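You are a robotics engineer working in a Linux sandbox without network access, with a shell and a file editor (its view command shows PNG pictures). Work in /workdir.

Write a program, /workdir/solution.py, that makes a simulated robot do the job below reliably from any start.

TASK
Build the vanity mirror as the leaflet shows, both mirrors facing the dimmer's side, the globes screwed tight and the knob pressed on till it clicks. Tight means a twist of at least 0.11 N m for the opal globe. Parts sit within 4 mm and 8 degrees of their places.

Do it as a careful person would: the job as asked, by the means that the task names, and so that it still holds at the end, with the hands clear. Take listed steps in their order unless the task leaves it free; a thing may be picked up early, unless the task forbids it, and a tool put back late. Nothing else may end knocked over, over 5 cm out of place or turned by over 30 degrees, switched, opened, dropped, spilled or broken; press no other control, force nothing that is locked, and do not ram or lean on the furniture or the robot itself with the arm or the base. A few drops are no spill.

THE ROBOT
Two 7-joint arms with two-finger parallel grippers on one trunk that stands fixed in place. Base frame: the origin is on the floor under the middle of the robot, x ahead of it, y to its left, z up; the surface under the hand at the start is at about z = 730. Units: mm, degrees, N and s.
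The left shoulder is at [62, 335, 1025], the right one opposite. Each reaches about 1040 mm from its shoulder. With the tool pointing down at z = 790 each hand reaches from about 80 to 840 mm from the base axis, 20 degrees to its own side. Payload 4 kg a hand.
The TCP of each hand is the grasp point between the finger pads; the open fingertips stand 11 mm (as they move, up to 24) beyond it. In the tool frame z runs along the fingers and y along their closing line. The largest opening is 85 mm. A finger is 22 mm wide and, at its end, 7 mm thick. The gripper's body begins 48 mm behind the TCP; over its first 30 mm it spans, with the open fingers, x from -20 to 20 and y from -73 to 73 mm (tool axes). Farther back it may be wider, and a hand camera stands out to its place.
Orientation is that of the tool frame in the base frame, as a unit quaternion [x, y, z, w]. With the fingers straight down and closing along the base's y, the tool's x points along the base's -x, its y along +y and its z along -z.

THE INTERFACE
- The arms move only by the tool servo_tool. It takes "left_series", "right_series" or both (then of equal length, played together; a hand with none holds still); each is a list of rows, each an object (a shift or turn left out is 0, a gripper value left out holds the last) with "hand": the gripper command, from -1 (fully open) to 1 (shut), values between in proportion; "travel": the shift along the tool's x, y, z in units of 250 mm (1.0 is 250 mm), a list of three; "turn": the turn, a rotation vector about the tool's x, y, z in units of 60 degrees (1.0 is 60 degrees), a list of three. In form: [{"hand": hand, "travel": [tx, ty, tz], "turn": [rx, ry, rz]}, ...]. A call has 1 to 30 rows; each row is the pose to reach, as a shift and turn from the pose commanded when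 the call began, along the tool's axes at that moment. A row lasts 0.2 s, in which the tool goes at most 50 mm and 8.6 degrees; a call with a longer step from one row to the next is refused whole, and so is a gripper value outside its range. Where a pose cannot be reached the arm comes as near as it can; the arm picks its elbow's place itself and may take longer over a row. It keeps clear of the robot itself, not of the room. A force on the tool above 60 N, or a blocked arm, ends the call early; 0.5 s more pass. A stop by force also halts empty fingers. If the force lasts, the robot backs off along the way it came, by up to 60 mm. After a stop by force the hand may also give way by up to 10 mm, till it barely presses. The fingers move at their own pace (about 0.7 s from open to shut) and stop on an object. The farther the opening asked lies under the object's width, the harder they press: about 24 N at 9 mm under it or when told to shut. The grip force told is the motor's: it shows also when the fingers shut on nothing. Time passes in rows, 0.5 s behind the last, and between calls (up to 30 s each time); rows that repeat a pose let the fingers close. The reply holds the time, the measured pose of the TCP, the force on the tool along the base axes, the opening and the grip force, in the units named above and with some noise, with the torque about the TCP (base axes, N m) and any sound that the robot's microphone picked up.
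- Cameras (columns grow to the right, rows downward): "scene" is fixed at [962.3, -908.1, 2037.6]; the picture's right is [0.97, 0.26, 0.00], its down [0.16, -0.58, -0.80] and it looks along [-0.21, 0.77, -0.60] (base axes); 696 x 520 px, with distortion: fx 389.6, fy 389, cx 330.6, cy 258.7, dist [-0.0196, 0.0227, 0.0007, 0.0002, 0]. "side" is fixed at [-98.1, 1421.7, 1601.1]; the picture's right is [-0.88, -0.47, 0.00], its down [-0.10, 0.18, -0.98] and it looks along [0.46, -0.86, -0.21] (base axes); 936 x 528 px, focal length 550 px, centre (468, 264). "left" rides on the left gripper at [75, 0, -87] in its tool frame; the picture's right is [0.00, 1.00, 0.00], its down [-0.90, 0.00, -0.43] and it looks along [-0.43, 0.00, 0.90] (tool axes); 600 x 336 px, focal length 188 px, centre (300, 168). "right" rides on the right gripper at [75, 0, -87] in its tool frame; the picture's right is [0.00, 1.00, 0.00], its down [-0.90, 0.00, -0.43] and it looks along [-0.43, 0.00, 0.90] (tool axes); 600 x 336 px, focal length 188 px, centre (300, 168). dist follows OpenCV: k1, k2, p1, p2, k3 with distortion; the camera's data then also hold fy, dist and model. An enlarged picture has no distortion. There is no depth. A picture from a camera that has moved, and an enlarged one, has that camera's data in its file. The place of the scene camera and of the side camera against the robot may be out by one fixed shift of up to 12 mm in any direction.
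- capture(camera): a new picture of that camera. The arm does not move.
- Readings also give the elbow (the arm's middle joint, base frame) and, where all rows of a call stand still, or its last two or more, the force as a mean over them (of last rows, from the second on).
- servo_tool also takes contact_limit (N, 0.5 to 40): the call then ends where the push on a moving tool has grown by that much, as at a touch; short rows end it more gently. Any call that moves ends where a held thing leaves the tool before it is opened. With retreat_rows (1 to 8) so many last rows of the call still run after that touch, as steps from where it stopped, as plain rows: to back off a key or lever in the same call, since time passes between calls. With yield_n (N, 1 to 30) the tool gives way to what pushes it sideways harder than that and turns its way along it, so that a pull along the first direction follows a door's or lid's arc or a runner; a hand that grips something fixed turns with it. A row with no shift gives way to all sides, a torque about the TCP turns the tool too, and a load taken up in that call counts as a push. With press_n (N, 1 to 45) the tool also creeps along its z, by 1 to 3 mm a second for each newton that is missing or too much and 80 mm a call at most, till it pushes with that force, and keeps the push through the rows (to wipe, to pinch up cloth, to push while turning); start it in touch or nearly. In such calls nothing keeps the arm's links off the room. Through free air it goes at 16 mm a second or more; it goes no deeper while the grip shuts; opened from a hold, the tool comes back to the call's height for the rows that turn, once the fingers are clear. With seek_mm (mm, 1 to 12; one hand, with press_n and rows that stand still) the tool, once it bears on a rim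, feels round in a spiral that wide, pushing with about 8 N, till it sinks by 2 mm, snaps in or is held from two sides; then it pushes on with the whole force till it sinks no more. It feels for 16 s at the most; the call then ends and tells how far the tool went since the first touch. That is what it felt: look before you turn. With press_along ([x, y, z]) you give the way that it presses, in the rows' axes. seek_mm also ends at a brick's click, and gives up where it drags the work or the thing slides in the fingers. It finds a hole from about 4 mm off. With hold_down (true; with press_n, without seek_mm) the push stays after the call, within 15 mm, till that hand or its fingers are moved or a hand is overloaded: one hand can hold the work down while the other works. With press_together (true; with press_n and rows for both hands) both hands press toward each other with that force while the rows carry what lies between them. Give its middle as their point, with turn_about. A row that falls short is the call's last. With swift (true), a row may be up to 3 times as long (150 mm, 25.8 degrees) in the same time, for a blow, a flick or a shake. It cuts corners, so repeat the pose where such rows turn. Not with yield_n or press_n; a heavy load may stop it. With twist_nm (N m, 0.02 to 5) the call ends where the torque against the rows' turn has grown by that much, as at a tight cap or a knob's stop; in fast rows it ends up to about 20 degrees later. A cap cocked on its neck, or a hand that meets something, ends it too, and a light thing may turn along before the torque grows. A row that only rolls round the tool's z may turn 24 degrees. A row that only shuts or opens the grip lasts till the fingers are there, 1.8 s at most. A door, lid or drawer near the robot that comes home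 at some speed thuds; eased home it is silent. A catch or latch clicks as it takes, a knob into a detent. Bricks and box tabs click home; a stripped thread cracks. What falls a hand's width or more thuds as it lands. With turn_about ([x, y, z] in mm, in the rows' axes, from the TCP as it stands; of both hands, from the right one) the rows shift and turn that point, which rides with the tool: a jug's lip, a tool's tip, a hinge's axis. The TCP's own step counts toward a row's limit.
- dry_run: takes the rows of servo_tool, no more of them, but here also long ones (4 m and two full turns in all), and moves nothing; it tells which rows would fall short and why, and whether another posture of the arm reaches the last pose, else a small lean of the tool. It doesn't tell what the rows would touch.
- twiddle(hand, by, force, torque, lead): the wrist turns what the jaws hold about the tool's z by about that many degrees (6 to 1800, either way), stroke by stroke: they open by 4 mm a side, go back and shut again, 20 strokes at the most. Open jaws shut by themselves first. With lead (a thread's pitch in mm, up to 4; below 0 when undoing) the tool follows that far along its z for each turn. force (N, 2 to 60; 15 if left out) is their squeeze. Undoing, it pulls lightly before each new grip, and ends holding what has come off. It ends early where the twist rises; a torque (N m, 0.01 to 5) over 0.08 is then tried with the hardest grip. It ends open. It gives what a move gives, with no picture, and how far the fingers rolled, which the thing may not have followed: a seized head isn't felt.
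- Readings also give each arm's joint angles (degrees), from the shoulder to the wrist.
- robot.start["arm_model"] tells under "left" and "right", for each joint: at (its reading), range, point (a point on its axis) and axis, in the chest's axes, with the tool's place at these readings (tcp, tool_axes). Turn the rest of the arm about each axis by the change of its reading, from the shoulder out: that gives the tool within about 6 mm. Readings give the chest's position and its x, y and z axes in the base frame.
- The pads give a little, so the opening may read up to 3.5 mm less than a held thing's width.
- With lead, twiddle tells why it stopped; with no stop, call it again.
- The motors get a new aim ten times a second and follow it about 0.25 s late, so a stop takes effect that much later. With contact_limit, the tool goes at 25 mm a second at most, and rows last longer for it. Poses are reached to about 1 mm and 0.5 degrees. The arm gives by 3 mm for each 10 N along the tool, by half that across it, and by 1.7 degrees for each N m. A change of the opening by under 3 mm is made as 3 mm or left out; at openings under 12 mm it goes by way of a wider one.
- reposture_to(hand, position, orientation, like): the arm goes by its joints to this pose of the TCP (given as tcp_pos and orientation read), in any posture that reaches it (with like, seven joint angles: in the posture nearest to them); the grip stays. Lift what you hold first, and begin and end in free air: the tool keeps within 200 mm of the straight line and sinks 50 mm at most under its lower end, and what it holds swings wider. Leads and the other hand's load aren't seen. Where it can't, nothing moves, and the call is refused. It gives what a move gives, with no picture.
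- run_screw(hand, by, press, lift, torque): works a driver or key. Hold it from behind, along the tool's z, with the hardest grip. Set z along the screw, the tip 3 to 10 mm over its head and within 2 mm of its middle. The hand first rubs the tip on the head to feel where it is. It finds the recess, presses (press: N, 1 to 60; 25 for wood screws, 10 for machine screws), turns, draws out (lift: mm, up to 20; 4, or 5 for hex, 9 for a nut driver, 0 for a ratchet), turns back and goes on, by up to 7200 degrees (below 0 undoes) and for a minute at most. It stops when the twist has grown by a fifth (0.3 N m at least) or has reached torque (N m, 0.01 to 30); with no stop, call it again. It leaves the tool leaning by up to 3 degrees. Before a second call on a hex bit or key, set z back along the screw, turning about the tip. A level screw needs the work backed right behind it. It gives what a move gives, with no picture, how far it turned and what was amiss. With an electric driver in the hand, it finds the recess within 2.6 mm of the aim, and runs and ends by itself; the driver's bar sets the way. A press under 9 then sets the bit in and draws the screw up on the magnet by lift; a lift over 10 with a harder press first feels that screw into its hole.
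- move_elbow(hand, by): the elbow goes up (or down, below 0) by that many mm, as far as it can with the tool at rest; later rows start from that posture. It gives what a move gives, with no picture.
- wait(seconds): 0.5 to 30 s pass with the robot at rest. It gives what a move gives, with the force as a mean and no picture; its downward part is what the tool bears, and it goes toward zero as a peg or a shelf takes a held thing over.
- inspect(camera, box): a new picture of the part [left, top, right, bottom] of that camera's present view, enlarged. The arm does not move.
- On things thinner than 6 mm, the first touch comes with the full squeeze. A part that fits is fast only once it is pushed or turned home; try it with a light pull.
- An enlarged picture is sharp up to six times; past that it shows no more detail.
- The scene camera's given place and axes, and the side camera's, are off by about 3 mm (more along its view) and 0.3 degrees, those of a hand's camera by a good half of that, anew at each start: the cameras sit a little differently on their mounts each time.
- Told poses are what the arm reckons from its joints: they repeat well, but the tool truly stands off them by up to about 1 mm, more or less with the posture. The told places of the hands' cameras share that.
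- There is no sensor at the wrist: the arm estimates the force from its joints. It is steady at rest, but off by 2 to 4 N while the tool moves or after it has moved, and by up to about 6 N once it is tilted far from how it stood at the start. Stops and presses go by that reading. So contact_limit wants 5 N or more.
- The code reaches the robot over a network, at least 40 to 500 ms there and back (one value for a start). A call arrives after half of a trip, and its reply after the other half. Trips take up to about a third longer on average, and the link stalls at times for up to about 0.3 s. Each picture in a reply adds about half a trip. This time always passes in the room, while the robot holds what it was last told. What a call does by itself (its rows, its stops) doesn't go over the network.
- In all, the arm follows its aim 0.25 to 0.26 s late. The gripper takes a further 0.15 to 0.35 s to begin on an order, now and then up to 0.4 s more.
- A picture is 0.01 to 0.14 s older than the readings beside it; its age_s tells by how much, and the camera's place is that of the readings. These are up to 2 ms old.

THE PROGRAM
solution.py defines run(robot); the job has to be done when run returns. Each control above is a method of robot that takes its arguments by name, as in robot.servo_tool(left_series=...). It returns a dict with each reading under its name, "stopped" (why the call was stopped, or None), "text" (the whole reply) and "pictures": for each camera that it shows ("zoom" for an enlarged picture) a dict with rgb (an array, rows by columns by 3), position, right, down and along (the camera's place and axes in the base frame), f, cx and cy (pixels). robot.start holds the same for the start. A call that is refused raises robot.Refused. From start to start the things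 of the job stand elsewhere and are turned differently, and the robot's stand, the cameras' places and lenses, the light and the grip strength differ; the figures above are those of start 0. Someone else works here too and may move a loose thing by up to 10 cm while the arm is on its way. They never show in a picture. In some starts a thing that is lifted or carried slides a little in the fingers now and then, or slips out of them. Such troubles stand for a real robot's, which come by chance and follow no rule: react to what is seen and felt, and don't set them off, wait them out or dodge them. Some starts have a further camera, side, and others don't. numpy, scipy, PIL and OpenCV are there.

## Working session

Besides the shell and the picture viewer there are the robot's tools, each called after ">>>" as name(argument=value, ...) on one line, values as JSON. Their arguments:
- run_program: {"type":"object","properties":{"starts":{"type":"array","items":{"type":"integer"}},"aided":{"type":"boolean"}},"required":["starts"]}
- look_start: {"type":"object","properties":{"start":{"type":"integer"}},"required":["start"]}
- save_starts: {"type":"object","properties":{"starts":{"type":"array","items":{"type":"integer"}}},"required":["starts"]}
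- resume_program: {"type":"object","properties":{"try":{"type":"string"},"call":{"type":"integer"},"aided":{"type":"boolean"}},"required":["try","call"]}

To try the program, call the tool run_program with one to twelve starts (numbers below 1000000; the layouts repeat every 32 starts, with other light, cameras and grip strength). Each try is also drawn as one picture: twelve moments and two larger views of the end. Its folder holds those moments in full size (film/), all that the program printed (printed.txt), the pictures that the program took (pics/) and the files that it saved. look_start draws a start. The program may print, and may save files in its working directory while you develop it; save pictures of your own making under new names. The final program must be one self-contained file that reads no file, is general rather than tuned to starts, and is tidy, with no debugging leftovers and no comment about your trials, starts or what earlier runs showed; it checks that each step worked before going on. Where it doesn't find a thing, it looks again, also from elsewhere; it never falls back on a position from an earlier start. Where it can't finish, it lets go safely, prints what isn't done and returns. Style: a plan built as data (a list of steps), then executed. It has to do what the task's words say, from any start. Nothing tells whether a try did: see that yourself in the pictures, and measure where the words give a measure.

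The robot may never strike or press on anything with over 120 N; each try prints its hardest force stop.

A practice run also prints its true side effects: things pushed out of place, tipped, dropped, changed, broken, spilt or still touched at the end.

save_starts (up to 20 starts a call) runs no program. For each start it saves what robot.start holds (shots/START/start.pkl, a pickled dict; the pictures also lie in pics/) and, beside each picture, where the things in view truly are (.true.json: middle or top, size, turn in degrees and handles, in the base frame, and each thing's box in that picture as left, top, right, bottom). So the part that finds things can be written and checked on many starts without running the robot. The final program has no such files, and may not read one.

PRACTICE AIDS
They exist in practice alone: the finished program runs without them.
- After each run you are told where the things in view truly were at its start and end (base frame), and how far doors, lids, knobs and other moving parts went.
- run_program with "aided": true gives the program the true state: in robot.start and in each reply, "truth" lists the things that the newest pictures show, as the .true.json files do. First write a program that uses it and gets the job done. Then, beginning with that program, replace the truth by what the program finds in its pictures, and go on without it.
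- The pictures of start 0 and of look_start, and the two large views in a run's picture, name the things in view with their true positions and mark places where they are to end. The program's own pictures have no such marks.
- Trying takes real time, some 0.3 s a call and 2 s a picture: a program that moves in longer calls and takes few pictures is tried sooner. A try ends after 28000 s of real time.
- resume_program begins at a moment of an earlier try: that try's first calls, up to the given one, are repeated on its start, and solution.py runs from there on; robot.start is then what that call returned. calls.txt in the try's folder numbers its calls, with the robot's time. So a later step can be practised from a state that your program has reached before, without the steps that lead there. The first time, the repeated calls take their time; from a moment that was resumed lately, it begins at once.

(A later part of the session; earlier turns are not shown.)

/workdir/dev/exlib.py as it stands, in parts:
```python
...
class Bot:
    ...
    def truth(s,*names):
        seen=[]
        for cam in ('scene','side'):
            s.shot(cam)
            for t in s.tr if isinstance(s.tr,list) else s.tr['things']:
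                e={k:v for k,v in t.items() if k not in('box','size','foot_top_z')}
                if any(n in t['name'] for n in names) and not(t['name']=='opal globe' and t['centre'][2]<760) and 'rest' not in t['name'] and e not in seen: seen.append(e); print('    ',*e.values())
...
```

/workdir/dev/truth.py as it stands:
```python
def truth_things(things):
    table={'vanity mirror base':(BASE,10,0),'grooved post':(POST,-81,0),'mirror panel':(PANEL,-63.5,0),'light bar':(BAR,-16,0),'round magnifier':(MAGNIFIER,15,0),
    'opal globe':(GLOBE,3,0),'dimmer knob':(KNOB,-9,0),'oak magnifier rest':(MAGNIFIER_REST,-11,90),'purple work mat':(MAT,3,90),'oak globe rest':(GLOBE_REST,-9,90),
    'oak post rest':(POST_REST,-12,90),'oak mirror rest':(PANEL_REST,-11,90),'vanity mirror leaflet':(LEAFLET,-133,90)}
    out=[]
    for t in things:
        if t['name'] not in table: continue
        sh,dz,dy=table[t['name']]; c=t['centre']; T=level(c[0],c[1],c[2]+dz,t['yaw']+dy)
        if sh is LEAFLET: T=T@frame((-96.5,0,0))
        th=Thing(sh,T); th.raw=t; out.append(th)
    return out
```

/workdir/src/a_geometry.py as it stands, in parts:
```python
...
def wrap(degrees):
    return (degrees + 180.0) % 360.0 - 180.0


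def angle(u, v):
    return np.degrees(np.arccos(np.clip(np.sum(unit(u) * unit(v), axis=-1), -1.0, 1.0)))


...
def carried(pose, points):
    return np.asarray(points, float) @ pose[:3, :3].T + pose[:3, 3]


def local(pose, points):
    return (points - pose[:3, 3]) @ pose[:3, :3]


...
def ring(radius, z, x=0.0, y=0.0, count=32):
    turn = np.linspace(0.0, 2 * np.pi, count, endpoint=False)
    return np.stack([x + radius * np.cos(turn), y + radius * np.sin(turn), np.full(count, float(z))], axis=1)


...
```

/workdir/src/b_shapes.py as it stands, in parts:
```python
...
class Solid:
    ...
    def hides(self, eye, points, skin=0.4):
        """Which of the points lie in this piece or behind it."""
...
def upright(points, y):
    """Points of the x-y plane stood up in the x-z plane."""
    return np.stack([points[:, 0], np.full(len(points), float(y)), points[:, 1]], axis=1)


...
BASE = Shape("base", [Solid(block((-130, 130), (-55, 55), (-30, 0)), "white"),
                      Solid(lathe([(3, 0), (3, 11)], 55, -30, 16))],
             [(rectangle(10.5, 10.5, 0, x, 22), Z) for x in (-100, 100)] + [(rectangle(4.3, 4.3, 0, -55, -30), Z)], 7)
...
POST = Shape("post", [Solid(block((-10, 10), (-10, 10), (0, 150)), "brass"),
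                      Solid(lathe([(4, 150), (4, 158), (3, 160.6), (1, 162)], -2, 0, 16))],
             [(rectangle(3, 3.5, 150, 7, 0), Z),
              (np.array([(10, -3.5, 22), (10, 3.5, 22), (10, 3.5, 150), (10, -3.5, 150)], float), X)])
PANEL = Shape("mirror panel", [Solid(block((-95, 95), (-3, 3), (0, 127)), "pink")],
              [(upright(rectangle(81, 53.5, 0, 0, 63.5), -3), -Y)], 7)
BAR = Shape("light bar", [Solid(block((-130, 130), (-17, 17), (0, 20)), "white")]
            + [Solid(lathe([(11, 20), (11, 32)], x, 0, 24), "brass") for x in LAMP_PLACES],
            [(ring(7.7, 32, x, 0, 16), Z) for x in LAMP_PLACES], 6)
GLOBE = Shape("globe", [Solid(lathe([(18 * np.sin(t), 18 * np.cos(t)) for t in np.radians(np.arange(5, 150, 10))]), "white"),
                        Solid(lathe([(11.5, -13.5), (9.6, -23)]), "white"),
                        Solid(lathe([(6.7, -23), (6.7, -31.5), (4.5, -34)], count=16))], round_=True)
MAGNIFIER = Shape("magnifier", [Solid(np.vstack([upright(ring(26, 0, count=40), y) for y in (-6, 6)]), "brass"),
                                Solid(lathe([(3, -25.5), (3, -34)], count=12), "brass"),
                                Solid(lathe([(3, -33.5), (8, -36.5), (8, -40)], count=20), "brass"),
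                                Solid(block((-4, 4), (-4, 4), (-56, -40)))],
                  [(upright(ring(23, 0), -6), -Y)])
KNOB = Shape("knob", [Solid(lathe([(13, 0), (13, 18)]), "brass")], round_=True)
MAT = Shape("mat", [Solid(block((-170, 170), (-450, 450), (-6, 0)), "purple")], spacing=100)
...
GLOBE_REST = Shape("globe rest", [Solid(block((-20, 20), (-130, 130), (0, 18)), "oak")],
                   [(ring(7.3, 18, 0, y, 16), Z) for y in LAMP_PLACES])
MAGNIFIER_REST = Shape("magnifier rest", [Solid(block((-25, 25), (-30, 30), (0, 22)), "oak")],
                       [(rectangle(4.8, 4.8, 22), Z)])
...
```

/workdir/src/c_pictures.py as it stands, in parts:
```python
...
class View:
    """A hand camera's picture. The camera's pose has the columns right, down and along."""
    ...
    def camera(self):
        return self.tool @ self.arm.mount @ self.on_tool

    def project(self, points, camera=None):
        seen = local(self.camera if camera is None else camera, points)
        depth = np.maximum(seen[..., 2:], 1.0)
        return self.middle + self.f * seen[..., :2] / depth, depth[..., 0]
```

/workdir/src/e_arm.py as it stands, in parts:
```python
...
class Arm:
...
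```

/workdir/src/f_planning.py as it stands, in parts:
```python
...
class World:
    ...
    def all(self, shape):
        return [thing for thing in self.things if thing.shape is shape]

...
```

>>> run_program(starts=[1,2,3,5,6,7,9,10], aided=true)

```text
start 1: the program ran to its end; ended at 181 s after 75 calls; force stops 0; side effects: none; picture: runs/010_start1/film.png
truly, at the start (base frame, mm): vanity mirror base middle [582.0, 162.0, 756.0], turned -69.0 degrees; grooved post middle [457.0, 408.0, 822.0], turned -89.0 degrees; grooved post middle [458.0, 338.0, 822.0], turned -179.0 degrees; mirror panel middle [612.0, 425.0, 804.0], turned -89.0 degrees; light bar middle [670.0, -144.0, 752.0], turned -89.0 degrees; round magnifier middle [520.0, -303.0, 777.0], turned 7.0 degrees; opal globe middle [410.0, -57.0, 750.0], turned -115.0 degrees; opal globe middle [475.0, -61.0, 750.0], turned 36.0 degrees; opal globe middle [576.0, -251.0, 769.0], turned -60.0 degrees; opal globe middle [764.0, -127.0, 744.0], turned 147.0 degrees; dimmer knob middle [421.0, 8.0, 745.0], turned 14.0 degrees; purple work mat middle [546.0, 144.0, 733.0], turned -89.0 degrees; oak magnifier rest middle [466.0, -177.0, 747.0], turned -89.0 degrees; oak post rest middle [458.0, 373.0, 748.0], turned -89.0 degrees; oak globe rest middle [575.0, -146.0, 745.0], turned -89.0 degrees; oak mirror rest middle [612.0, 425.0, 747.0], turned -89.0 degrees
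truly, at the end (base frame, mm): vanity mirror base middle [582.0, 162.0, 756.0], turned -69.0 degrees; grooved post middle [457.0, 408.0, 822.0], turned -89.0 degrees; grooved post middle [458.0, 338.0, 822.0], turned -179.0 degrees; mirror panel middle [612.0, 425.0, 804.0], turned -89.0 degrees; light bar middle [670.0, -144.0, 752.0], turned -89.0 degrees; round magnifier middle [520.0, -303.0, 777.0], turned 7.0 degrees; opal globe middle [410.0, -57.0, 750.0], turned -115.0 degrees; opal globe middle [475.0, -61.0, 750.0], turned 36.0 degrees; opal globe middle [576.0, -251.0, 769.0], turned -60.0 degrees; opal globe middle [764.0, -127.0, 744.0], turned 147.0 degrees; dimmer knob middle [421.0, 8.0, 745.0], turned 14.0 degrees; oak magnifier rest middle [466.0, -177.0, 747.0], turned -89.0 degrees; purple work mat middle [546.0, 144.0, 733.0], turned -89.0 degrees; oak globe rest middle [575.0, -146.0, 745.0], turned -89.0 degrees; oak post rest middle [458.0, 373.0, 748.0], turned -89.0 degrees; vanity mirror leaflet middle [840.0, 130.0, 863.0], turned -90.0 degrees
no view calib
no view calib
real 55.30916166305542 cpu 2.1713578

start 2: the program ran to its end; ended at 171 s after 80 calls; force stops 0; side effects: none; picture: runs/010_start2/film.png
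truly, at the start (base frame, mm): vanity mirror base middle [442.0, 85.0, 756.0], turned -14.0 degrees; grooved post middle [342.0, 344.0, 822.0], turned -89.0 degrees; grooved post middle [342.0, 274.0, 822.0], turned -179.0 degrees; mirror panel middle [497.0, 361.0, 804.0], turned -89.0 degrees; light bar middle [438.0, -385.0, 750.0], turned 6.0 degrees; round magnifier middle [395.0, -211.0, 777.0], turned -55.0 degrees; opal globe middle [367.0, -48.0, 750.0], turned -60.0 degrees; opal globe middle [486.0, -56.0, 750.0], turned -140.0 degrees; opal globe middle [526.0, -167.0, 750.0], turned 34.0 degrees; opal globe middle [627.0, -301.0, 744.0], turned 43.0 degrees; dimmer knob middle [589.0, -215.0, 745.0], turned -33.0 degrees; oak globe rest middle [458.0, -209.0, 745.0], turned -89.0 degrees; purple work mat middle [430.0, 80.0, 733.0], turned -89.0 degrees; vanity mirror leaflet middle [743.0, 70.0, 863.0], turned -90.0 degrees; oak mirror rest middle [497.0, 361.0, 747.0], turned -89.0 degrees; oak magnifier rest middle [348.0, -240.0, 747.0], turned -89.0 degrees
truly, at the end (base frame, mm): vanity mirror base middle [442.0, 85.0, 756.0], turned -14.0 degrees; grooved post middle [342.0, 344.0, 822.0], turned -89.0 degrees; grooved post middle [342.0, 274.0, 822.0], turned -179.0 degrees; mirror panel middle [497.0, 361.0, 804.0], turned -89.0 degrees; light bar middle [438.0, -385.0, 750.0], turned 6.0 degrees; round magnifier middle [395.0, -211.0, 777.0], turned -55.0 degrees; opal globe middle [367.0, -48.0, 750.0], turned -60.0 degrees; opal globe middle [486.0, -56.0, 750.0], turned -140.0 degrees; opal globe middle [526.0, -167.0, 750.0], turned 34.0 degrees; opal globe middle [627.0, -301.0, 744.0], turned 43.0 degrees; dimmer knob middle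 [589.0, -215.0, 745.0], turned -33.0 degrees; oak globe rest middle [458.0, -209.0, 745.0], turned -89.0 degrees; oak magnifier rest middle [348.0, -240.0, 747.0], turned -89.0 degrees; vanity mirror leaflet middle [743.0, 70.0, 863.0], turned -90.0 degrees; purple work mat middle [430.0, 80.0, 733.0], turned -89.0 degrees
no view close
real 55.57672905921936 cpu 2.303077977

start 3: the program ran to its end; ended at 146 s after 74 calls; force stops 0; side effects: none; picture: runs/010_start3/film.png
truly, at the start (base frame, mm): vanity mirror base middle [575.0, 36.0, 756.0], turned 164.0 degrees; grooved post middle [514.0, 328.0, 822.0], turned -90.0 degrees; grooved post middle [514.0, 258.0, 822.0], turned 180.0 degrees; mirror panel middle [669.0, 343.0, 804.0], turned -90.0 degrees; light bar middle [697.0, -353.0, 752.0], turned -80.0 degrees; round magnifier middle [497.0, -139.0, 777.0], turned 33.0 degrees; opal globe middle [441.0, -284.0, 750.0], turned 136.0 degrees; opal globe middle [571.0, -185.0, 750.0], turned -132.0 degrees; opal globe middle [749.0, -145.0, 750.0], turned -53.0 degrees; opal globe middle [683.0, -105.0, 750.0], turned 138.0 degrees; dimmer knob middle [421.0, -126.0, 743.0], turned -114.0 degrees; purple work mat middle [599.0, 63.0, 733.0], turned -90.0 degrees; oak magnifier rest middle [514.0, -257.0, 747.0], turned -90.0 degrees; oak post rest middle [514.0, 293.0, 748.0], turned -90.0 degrees; oak globe rest middle [624.0, -227.0, 745.0], turned -90.0 degrees; oak mirror rest middle [669.0, 343.0, 747.0], turned -90.0 degrees
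truly, at the end (base frame, mm): vanity mirror base middle [575.0, 36.0, 756.0], turned 164.0 degrees; grooved post middle [514.0, 328.0, 822.0], turned -90.0 degrees; grooved post middle [514.0, 258.0, 822.0], turned 180.0 degrees; mirror panel middle [669.0, 343.0, 804.0], turned -90.0 degrees; light bar middle [697.0, -353.0, 752.0], turned -80.0 degrees; round magnifier middle [497.0, -139.0, 777.0], turned 33.0 degrees; opal globe middle [441.0, -284.0, 750.0], turned 136.0 degrees; opal globe middle [571.0, -185.0, 750.0], turned -132.0 degrees; opal globe middle [749.0, -145.0, 750.0], turned -53.0 degrees; opal globe middle [683.0, -105.0, 750.0], turned 138.0 degrees; dimmer knob middle [421.0, -126.0, 743.0], turned -114.0 degrees; oak magnifier rest middle [514.0, -257.0, 747.0], turned -90.0 degrees; oak globe rest middle [624.0, -227.0, 745.0], turned -90.0 degrees; purple work mat middle [599.0, 63.0, 733.0], turned -90.0 degrees; oak post rest middle [514.0, 293.0, 748.0], turned -90.0 degrees
no view survey
no view survey
no view calib
real 49.09174656867981 cpu 2.167326774

start 5: the program ran to its end; ended at 155 s after 75 calls; force stops 0; side effects: none; picture: runs/010_start5/film.png
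truly, at the start (base frame, mm): vanity mirror base middle [621.0, 181.0, 756.0], turned -21.0 degrees; grooved post middle [510.0, 395.0, 822.0], turned -90.0 degrees; grooved post middle [510.0, 325.0, 822.0], turned 180.0 degrees; mirror panel middle [665.0, 410.0, 804.0], turned -90.0 degrees; light bar middle [757.0, -210.0, 752.0], turned -57.0 degrees; round magnifier middle [414.0, 0.0, 771.0], turned -22.0 degrees; opal globe middle [724.0, 20.0, 750.0], turned -110.0 degrees; opal globe middle [481.0, 39.0, 750.0], turned 80.0 degrees; opal globe middle [440.0, -47.0, 750.0], turned 102.0 degrees; opal globe middle [527.0, -122.0, 750.0], turned -87.0 degrees; dimmer knob middle [719.0, -47.0, 745.0], turned 36.0 degrees; oak magnifier rest middle [510.0, -190.0, 747.0], turned -90.0 degrees; oak globe rest middle [620.0, -160.0, 745.0], turned -90.0 degrees; oak post rest middle [510.0, 360.0, 748.0], turned -90.0 degrees; purple work mat middle [595.0, 130.0, 733.0], turned -90.0 degrees; oak mirror rest middle [665.0, 410.0, 747.0], turned -90.0 degrees
truly, at the end (base frame, mm): vanity mirror base middle [621.0, 181.0, 756.0], turned -21.0 degrees; grooved post middle [510.0, 395.0, 822.0], turned -90.0 degrees; grooved post middle [510.0, 325.0, 822.0], turned 180.0 degrees; mirror panel middle [665.0, 410.0, 804.0], turned -90.0 degrees; light bar middle [757.0, -210.0, 752.0], turned -57.0 degrees; round magnifier middle [414.0, 0.0, 771.0], turned -22.0 degrees; opal globe middle [724.0, 20.0, 750.0], turned -110.0 degrees; opal globe middle [481.0, 39.0, 750.0], turned 80.0 degrees; opal globe middle [440.0, -47.0, 750.0], turned 102.0 degrees; opal globe middle [527.0, -122.0, 750.0], turned -87.0 degrees; dimmer knob middle [719.0, -47.0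, 745.0], turned 36.0 degrees; oak globe rest middle [620.0, -160.0, 745.0], turned -90.0 degrees; purple work mat middle [595.0, 130.0, 733.0], turned -90.0 degrees; vanity mirror leaflet middle [890.0, 138.0, 863.0], turned -90.0 degrees; oak magnifier rest middle [510.0, -190.0, 747.0], turned -90.0 degrees
no view survey
no view calib
no view calib
real 50.62948536872864 cpu 2.062646006

start 6: the program ran to its end; ended at 144 s after 74 calls; force stops 0; side effects: none; picture: runs/010_start6/film.png
truly, at the start (base frame, mm): vanity mirror base middle [625.0, 193.0, 756.0], turned 24.0 degrees; grooved post middle [498.0, 402.0, 822.0], turned -89.0 degrees; grooved post middle [499.0, 332.0, 822.0], turned -179.0 degrees; mirror panel middle [653.0, 419.0, 804.0], turned -89.0 degrees; light bar middle [718.0, -106.0, 752.0], turned 94.0 degrees; round magnifier middle [544.0, -155.0, 777.0], turned -53.0 degrees; opal globe middle [662.0, -50.0, 750.0], turned 31.0 degrees; opal globe middle [616.0, -116.0, 769.0], turned -89.0 degrees; opal globe middle [618.0, -311.0, 750.0], turned -140.0 degrees; opal globe middle [488.0, -273.0, 750.0], turned 13.0 degrees; dimmer knob middle [461.0, 14.0, 745.0], turned -172.0 degrees; oak magnifier rest middle [507.0, -183.0, 747.0], turned -89.0 degrees; oak globe rest middle [616.0, -151.0, 745.0], turned -89.0 degrees; oak post rest middle [498.0, 367.0, 748.0], turned -89.0 degrees; purple work mat middle [587.0, 138.0, 733.0], turned -89.0 degrees; oak mirror rest middle [653.0, 419.0, 747.0], turned -89.0 degrees
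truly, at the end (base frame, mm): vanity mirror base middle [625.0, 193.0, 756.0], turned 24.0 degrees; grooved post middle [498.0, 402.0, 822.0], turned -89.0 degrees; grooved post middle [499.0, 332.0, 822.0], turned -179.0 degrees; mirror panel middle [653.0, 419.0, 804.0], turned -89.0 degrees; light bar middle [718.0, -106.0, 752.0], turned 94.0 degrees; round magnifier middle [544.0, -155.0, 777.0], turned -53.0 degrees; opal globe middle [662.0, -50.0, 750.0], turned 31.0 degrees; opal globe middle [616.0, -116.0, 769.0], turned -89.0 degrees; opal globe middle [618.0, -311.0, 750.0], turned -140.0 degrees; opal globe middle [488.0, -273.0, 750.0], turned 13.0 degrees; dimmer knob middle [461.0, 14.0, 745.0], turned -172.0 degrees; purple work mat middle [587.0, 138.0, 733.0], turned -89.0 degrees; oak magnifier rest middle [507.0, -183.0, 747.0], turned -89.0 degrees; oak globe rest middle [616.0, -151.0, 745.0], turned -89.0 degrees; oak post rest middle [498.0, 367.0, 748.0], turned -89.0 degrees; vanity mirror leaflet middle [893.0, 116.0, 863.0], turned -87.0 degrees
no view survey
no view calib
no view calib
real 48.72399568557739 cpu 2.125576158

start 7: the program ran to its end; ended at 173 s after 78 calls; force stops 0; side effects: none; picture: runs/010_start7/film.png
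truly, at the start (base frame, mm): vanity mirror base middle [424.0, -24.0, 756.0], turned -17.0 degrees; grooved post middle [370.0, 283.0, 822.0], turned -90.0 degrees; grooved post middle [370.0, 213.0, 822.0], turned -180.0 degrees; mirror panel middle [525.0, 298.0, 804.0], turned -90.0 degrees; light bar middle [651.0, -330.0, 751.0], turned -180.0 degrees; round magnifier middle [411.0, -281.0, 777.0], turned -146.0 degrees; opal globe middle [401.0, -421.0, 750.0], turned -36.0 degrees; opal globe middle [662.0, -267.0, 744.0], turned -47.0 degrees; opal globe middle [306.0, -154.0, 750.0], turned 86.0 degrees; opal globe middle [246.0, -305.0, 744.0], turned 166.0 degrees; dimmer knob middle [276.0, -228.0, 742.0], turned 102.0 degrees; oak magnifier rest middle [371.0, -302.0, 747.0], turned -90.0 degrees; oak globe rest middle [481.0, -272.0, 745.0], turned -90.0 degrees; purple work mat middle [456.0, 18.0, 733.0], turned -90.0 degrees; oak post rest middle [370.0, 248.0, 748.0], turned -90.0 degrees; vanity mirror leaflet middle [740.0, 43.0, 863.0], turned -90.0 degrees
truly, at the end (base frame, mm): vanity mirror base middle [424.0, -24.0, 756.0], turned -17.0 degrees; grooved post middle [370.0, 283.0, 822.0], turned -90.0 degrees; grooved post middle [370.0, 213.0, 822.0], turned -180.0 degrees; mirror panel middle [525.0, 298.0, 804.0], turned -90.0 degrees; light bar middle [651.0, -330.0, 751.0], turned -180.0 degrees; round magnifier middle [411.0, -281.0, 777.0], turned -146.0 degrees; opal globe middle [401.0, -421.0, 750.0], turned -36.0 degrees; opal globe middle [662.0, -267.0, 744.0], turned -47.0 degrees; opal globe middle [306.0, -154.0, 750.0], turned 86.0 degrees; opal globe middle [246.0, -305.0, 744.0], turned 166.0 degrees; dimmer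 knob middle [276.0, -228.0, 742.0], turned 102.0 degrees; oak magnifier rest middle [371.0, -302.0, 747.0], turned -90.0 degrees; oak globe rest middle [481.0, -272.0, 745.0], turned -90.0 degrees; purple work mat middle [456.0, 18.0, 733.0], turned -90.0 degrees
real 54.41158866882324 cpu 2.156823689

start 9: the program ran to its end; ended at 141 s after 77 calls; force stops 0; side effects: none; picture: runs/010_start9/film.png
truly, at the start (base frame, mm): vanity mirror base middle [558.0, 56.0, 756.0], turned -91.0 degrees; grooved post middle [453.0, 324.0, 822.0], turned -91.0 degrees; grooved post middle [452.0, 254.0, 822.0], turned 179.0 degrees; mirror panel middle [609.0, 336.0, 804.0], turned -91.0 degrees; light bar middle [705.0, -270.0, 752.0], turned 41.0 degrees; round magnifier middle [366.0, -47.0, 777.0], turned -17.0 degrees; opal globe middle [649.0, -77.0, 750.0], turned -132.0 degrees; opal globe middle [518.0, -188.0, 750.0], turned -58.0 degrees; opal globe middle [467.0, -362.0, 750.0], turned 17.0 degrees; opal globe middle [646.0, -129.0, 750.0], turned 47.0 degrees; dimmer knob middle [363.0, -108.0, 745.0], turned -166.0 degrees; purple work mat middle [533.0, 57.0, 733.0], turned -91.0 degrees; oak post rest middle [453.0, 289.0, 748.0], turned -91.0 degrees; oak magnifier rest middle [442.0, -261.0, 747.0], turned -91.0 degrees; vanity mirror leaflet middle [844.0, 74.0, 863.0], turned -92.0 degrees; oak globe rest middle [553.0, -233.0, 745.0], turned -91.0 degrees
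truly, at the end (base frame, mm): vanity mirror base middle [558.0, 56.0, 756.0], turned -91.0 degrees; grooved post middle [453.0, 324.0, 822.0], turned -91.0 degrees; grooved post middle [452.0, 254.0, 822.0], turned 179.0 degrees; mirror panel middle [609.0, 336.0, 804.0], turned -91.0 degrees; light bar middle [705.0, -270.0, 752.0], turned 41.0 degrees; round magnifier middle [366.0, -47.0, 777.0], turned -17.0 degrees; opal globe middle [649.0, -77.0, 750.0], turned -132.0 degrees; opal globe middle [518.0, -188.0, 750.0], turned -58.0 degrees; opal globe middle [467.0, -362.0, 750.0], turned 17.0 degrees; opal globe middle [646.0, -129.0, 750.0], turned 47.0 degrees; dimmer knob middle [363.0, -108.0, 745.0], turned -166.0 degrees; oak magnifier rest middle [442.0, -261.0, 747.0], turned -91.0 degrees; oak globe rest middle [553.0, -233.0, 745.0], turned -91.0 degrees; purple work mat middle [533.0, 57.0, 733.0], turned -91.0 degrees; oak post rest middle [453.0, 289.0, 748.0], turned -91.0 degrees
real 50.56078290939331 cpu 2.270367517

start 10: the program ran to its end; ended at 130 s after 76 calls; force stops 0; side effects: none; picture: runs/010_start10/film.png
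truly, at the start (base frame, mm): vanity mirror base middle [466.0, 36.0, 756.0], turned 95.0 degrees; grooved post middle [349.0, 293.0, 822.0], turned -91.0 degrees; grooved post middle [348.0, 223.0, 822.0], turned 179.0 degrees; mirror panel middle [505.0, 306.0, 804.0], turned -91.0 degrees; light bar middle [543.0, -309.0, 752.0], turned -93.0 degrees; round magnifier middle [626.0, -325.0, 771.0], turned 122.0 degrees; opal globe middle [406.0, -163.0, 750.0], turned -75.0 degrees; opal globe middle [286.0, -217.0, 750.0], turned 44.0 degrees; opal globe middle [619.0, -254.0, 746.0], turned -125.0 degrees; opal globe middle [348.0, -402.0, 750.0], turned 74.0 degrees; dimmer knob middle [301.0, -77.0, 745.0], turned 96.0 degrees; oak globe rest middle [451.0, -263.0, 745.0], turned -91.0 degrees; oak magnifier rest middle [341.0, -292.0, 747.0], turned -91.0 degrees; purple work mat middle [431.0, 27.0, 733.0], turned -91.0 degrees; oak post rest middle [349.0, 258.0, 748.0], turned -91.0 degrees; oak mirror rest middle [505.0, 306.0, 747.0], turned -91.0 degrees
truly, at the end (base frame, mm): vanity mirror base middle [466.0, 36.0, 756.0], turned 95.0 degrees; grooved post middle [349.0, 293.0, 822.0], turned -91.0 degrees; grooved post middle [348.0, 223.0, 822.0], turned 179.0 degrees; mirror panel middle [505.0, 306.0, 804.0], turned -91.0 degrees; light bar middle [543.0, -309.0, 752.0], turned -93.0 degrees; round magnifier middle [626.0, -325.0, 771.0], turned 122.0 degrees; opal globe middle [406.0, -163.0, 750.0], turned -75.0 degrees; opal globe middle [286.0, -217.0, 750.0], turned 44.0 degrees; opal globe middle [619.0, -254.0, 746.0], turned -125.0 degrees; opal globe middle [348.0, -402.0, 750.0], turned 74.0 degrees; dimmer knob middle [301.0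, -77.0, 745.0], turned 96.0 degrees; purple work mat middle [431.0, 27.0, 733.0], turned -91.0 degrees; oak magnifier rest middle [341.0, -292.0, 747.0], turned -91.0 degrees; oak globe rest middle [451.0, -263.0, 745.0], turned -91.0 degrees; oak post rest middle [349.0, 258.0, 748.0], turned -91.0 degrees; vanity mirror leaflet middle [732.0, 48.0, 863.0], turned -93.0 degrees
real 46.38098120689392 cpu 2.144470305
```

```bash
cd /workdir; cat > dev/off.py <<'E'
import pickle,glob,time,sys,types,json
exec(''.join(open(f).read() for f in sorted(glob.glob('/workdir/src/*.py')))+open('/workdir/dev/truth.py').read())
from PIL import Image
class FakeArm:
    def __init__(s,side): s.side=side; s.mount=np.eye(4); s.load=None
def mkview(d,arms):
    v=View.__new__(View); v.arm=arms[d['side']]
    for k in ('tool','opening','rgb','f','middle','on_tool'): setattr(v,k,d[k])
    v.tag=d.get('tag'); v.thing=d.get('thing'); return v
def load(start):
    f=sorted(glob.glob(f'/workdir/runs/*_start{start}/data.pkl'))[-1]
    log,tr=pickle.load(open(f,'rb')); arms={s:FakeArm(s) for s in('left','right')}
    return [mkview(d,arms) for d in log],truth_things(tr),arms
STARTS=[1,2,3,5,6,7,8,9,10,15]
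def mont(ims,cols,out='/workdir/pics/m1.png',sc=1):
    ims=[cv2.resize(i if i.ndim==3 else np.dstack([i]*3),None,fx=sc,fy=sc,interpolation=cv2.INTER_AREA) for i in ims]
    h=max(i.shape[0] for i in ims); w=max(i.shape[1] for i in ims); W=np.zeros((h*((len(ims)+cols-1)//cols),w*cols,3),'u1')
    for k,i in enumerate(ims): W[k//cols*h:k//cols*h+i.shape[0],k%cols*w:k%cols*w+i.shape[1]]=i
    Image.fromarray(W).save(out)
E
export PYTHONPATH=$PYTHONPATH:/workdir/dev; python3 - <<'E'
from off import *
ims=[]
for s in STARTS:
    V,T,A=load(s); S=[v for v in V if v.tag=='survey']
    ims+=[S[1].rgb[::-1,::-1]]
V,T,A=load(8); ims+=[v.rgb[::-1,::-1] for v in V if v.tag=='survey'][2:4]
mont(ims,3,sc=.8)
E
```

```text
(no output)
```

View /workdir/pics/m1.png

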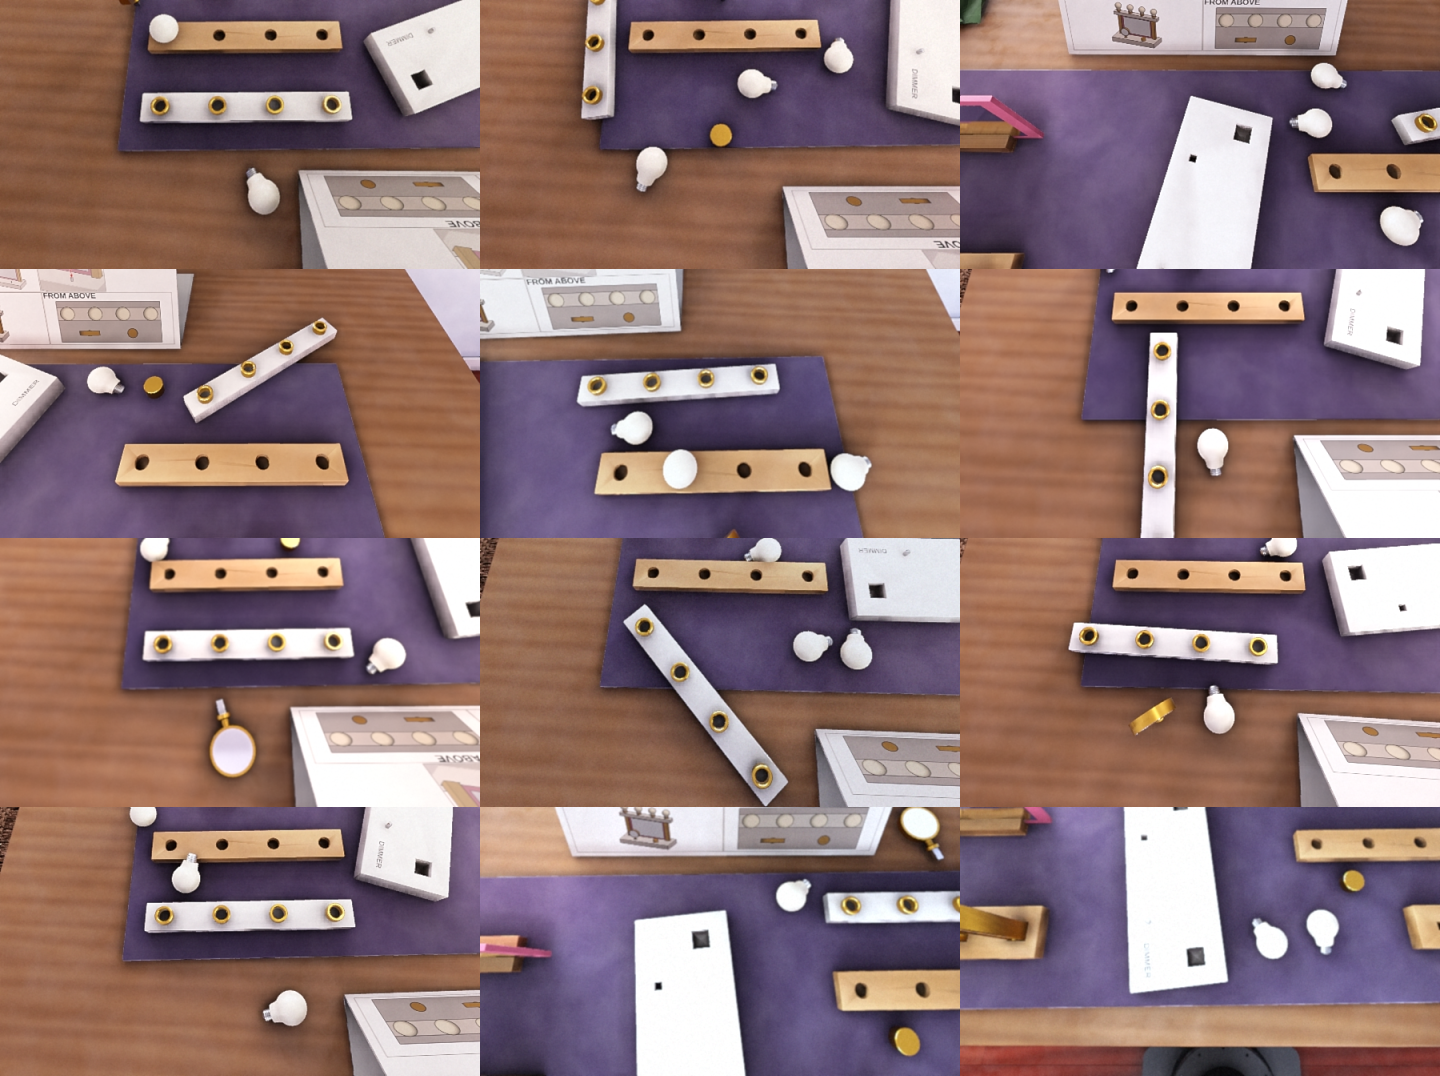

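```bash
cd /workdir; export PYTHONPATH=$PYTHONPATH:/workdir/dev; cat > /tmp/t.py <<'E'
from off import *
from collections import defaultdict
D=defaultdict(list); rng=np.random.default_rng(0)
def pts(x,y,z,n=60): return np.stack([rng.uniform(*x,n),rng.uniform(*y,n),rng.uniform(*z,n)],1)
for s in STARTS:
    V,T,A=load(s)
    for th in T:
        sh=th.shape; L=[]
        if sh is BASE: L=[('base',pts((-80,70),(-10,45),(0,0)))]
        if sh is MAT: L=[('mat',pts((-160,160),(-440,440),(0,0),200)),('table',pts((180,300),(-600,-260),(-6,-6),100)),('table2',pts((-200,-178),(-400,400),(-6,-6),100))]
        if sh is GLOBE: L=[('globe',pts((-5,5),(-5,5),(12,15),20))]
        if sh is KNOB and th.raw['tilt']==0: L=[('knob',pts((-6,6),(-6,6),(18,18),20)),('knobside',ring(13.1,8))]
        if sh is POST: L=[('post',np.vstack([pts((-6,6),(y,y),(30,140),20) for y in(-10.1,10.1)]+[pts((-10.1,-10.1),(-6,6),(30,140),20)]))]
        if sh is MAGNIFIER and th.raw['tilt']==0: L=[('magrim',upright(ring(26.1,0),0)),('magback',pts((-14,14),(6.1,6.1),(-14,14),30))]
        if sh is PANEL: L=[('pink',np.vstack([pts((-90,90),(-1,1),(127,127),20),pts((-90,90),(3.1,3.1),(30,120),20)]))]
        if sh is BAR and th.raw['tilt']==0: L=[('bar',pts((-15,15),(-12,12),(20,20),20))]
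        if sh is GLOBE_REST: L=[('oak',pts((-15,15),(-20,20),(18,18),20))]
        if sh is MAGNIFIER_REST: L=[('oak',pts((10,20),(-25,25),(22,22),20))]
        for name,P in L:
            P=carried(th.pose,P)
            for v in V:
                uv,z=v.project(P); ok=(uv>2).all(1)&(uv<(597,333)).all(1)&(z>50); eye=v.camera[:3,3]
                ok&=angle(P-eye,(v.tool@Arm.CAMERA)[:3,1])>85
                for o in T:
                    if o.shape is MAT or (o is th and sh is GLOBE) or not ok.any(): continue
                    for so in o.shape.solids: ok&=~so.hides(local(o.pose,eye),local(o.pose,P),0.05 if o is th else -6 if sh is MAT else -2)
                u=uv[ok].round().astype(int); D[name].append(v.rgb[u[:,1],u[:,0]])
for k,c in D.items():
    c=np.vstack(c); h=cv2.cvtColor(c[None].astype('f4')/255,cv2.COLOR_RGB2HSV)[0]; hh=h[:,0].copy()
    if k not in('mat','pink'): hh=wrap(hh)
    q=[1,5,25,50,75,95,99]
    print(f'{k:9s}{len(c):6d} H',np.percentile(hh,q).round().astype(int),'S',(100*np.percentile(h[:,1],q)).round().astype(int),'V',(100*np.percentile(h[:,2],q)).round().astype(int))
E
python3 /tmp/t.py
```

```text
base       6660 H [-160 -140  -24    0   15  120  180] S [0 0 0 2 4 7 9] V [ 80  84  90  95 100 100 100]
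post       3916 H [-18  18  24  26  28  34  39] S [25 43 64 75 83 90 94] V [ 26  34  44  54  66  86 100]
pink        903 H [  0   0 302 327 334 339 344] S [ 0  0 11 21 29 40 48] V [ 69  82  93  98 100 100 100]
bar         587 H [-150 -135  -90  -20    0   29  154] S [ 0  0  2  3  4  7 32] V [ 66  72  84  90  96 100 100]
magrim      742 H [-88 -51  25  37  43  59  61] S [ 0  7 38 59 70 79 88] V [ 22  29  53  74  90 100 100]
magback     778 H [ 1  7 18 24 26 30 33] S [29 34 55 77 83 89 91] V [26 29 35 40 46 67 71]
globe      4884 H [-168 -150    0   19   34  165  180] S [ 0  0  1  2  4  8 12] V [ 74  84  92  96 100 100 100]
knob       1056 H [ 0 35 39 42 48 55 85] S [ 0  5 58 69 72 75 77] V [ 62  65  76  84  96 100 100]
knobside    954 H [-98 -88 -18  21  27  41  54] S [17 23 33 55 74 84 99] V [12 14 21 28 39 75 97]
mat        7945 H [253 261 271 275 281 289 297] S [15 20 26 29 32 36 38] V [20 26 36 45 55 71 85]
table      2123 H [-16  17  19  20  21  23  25] S [ 8 41 45 47 50 53 56] V [31 37 50 57 63 78 86]
table2     4226 H [-20   9  22  24  26  29  33] S [13 29 38 43 48 57 69] V [ 20  50  65  73  83  94 100]
oak        1960 H [26 28 29 31 35 40 49] S [15 25 33 41 46 52 54] V [ 57  67  77  85  93 100 100]
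```

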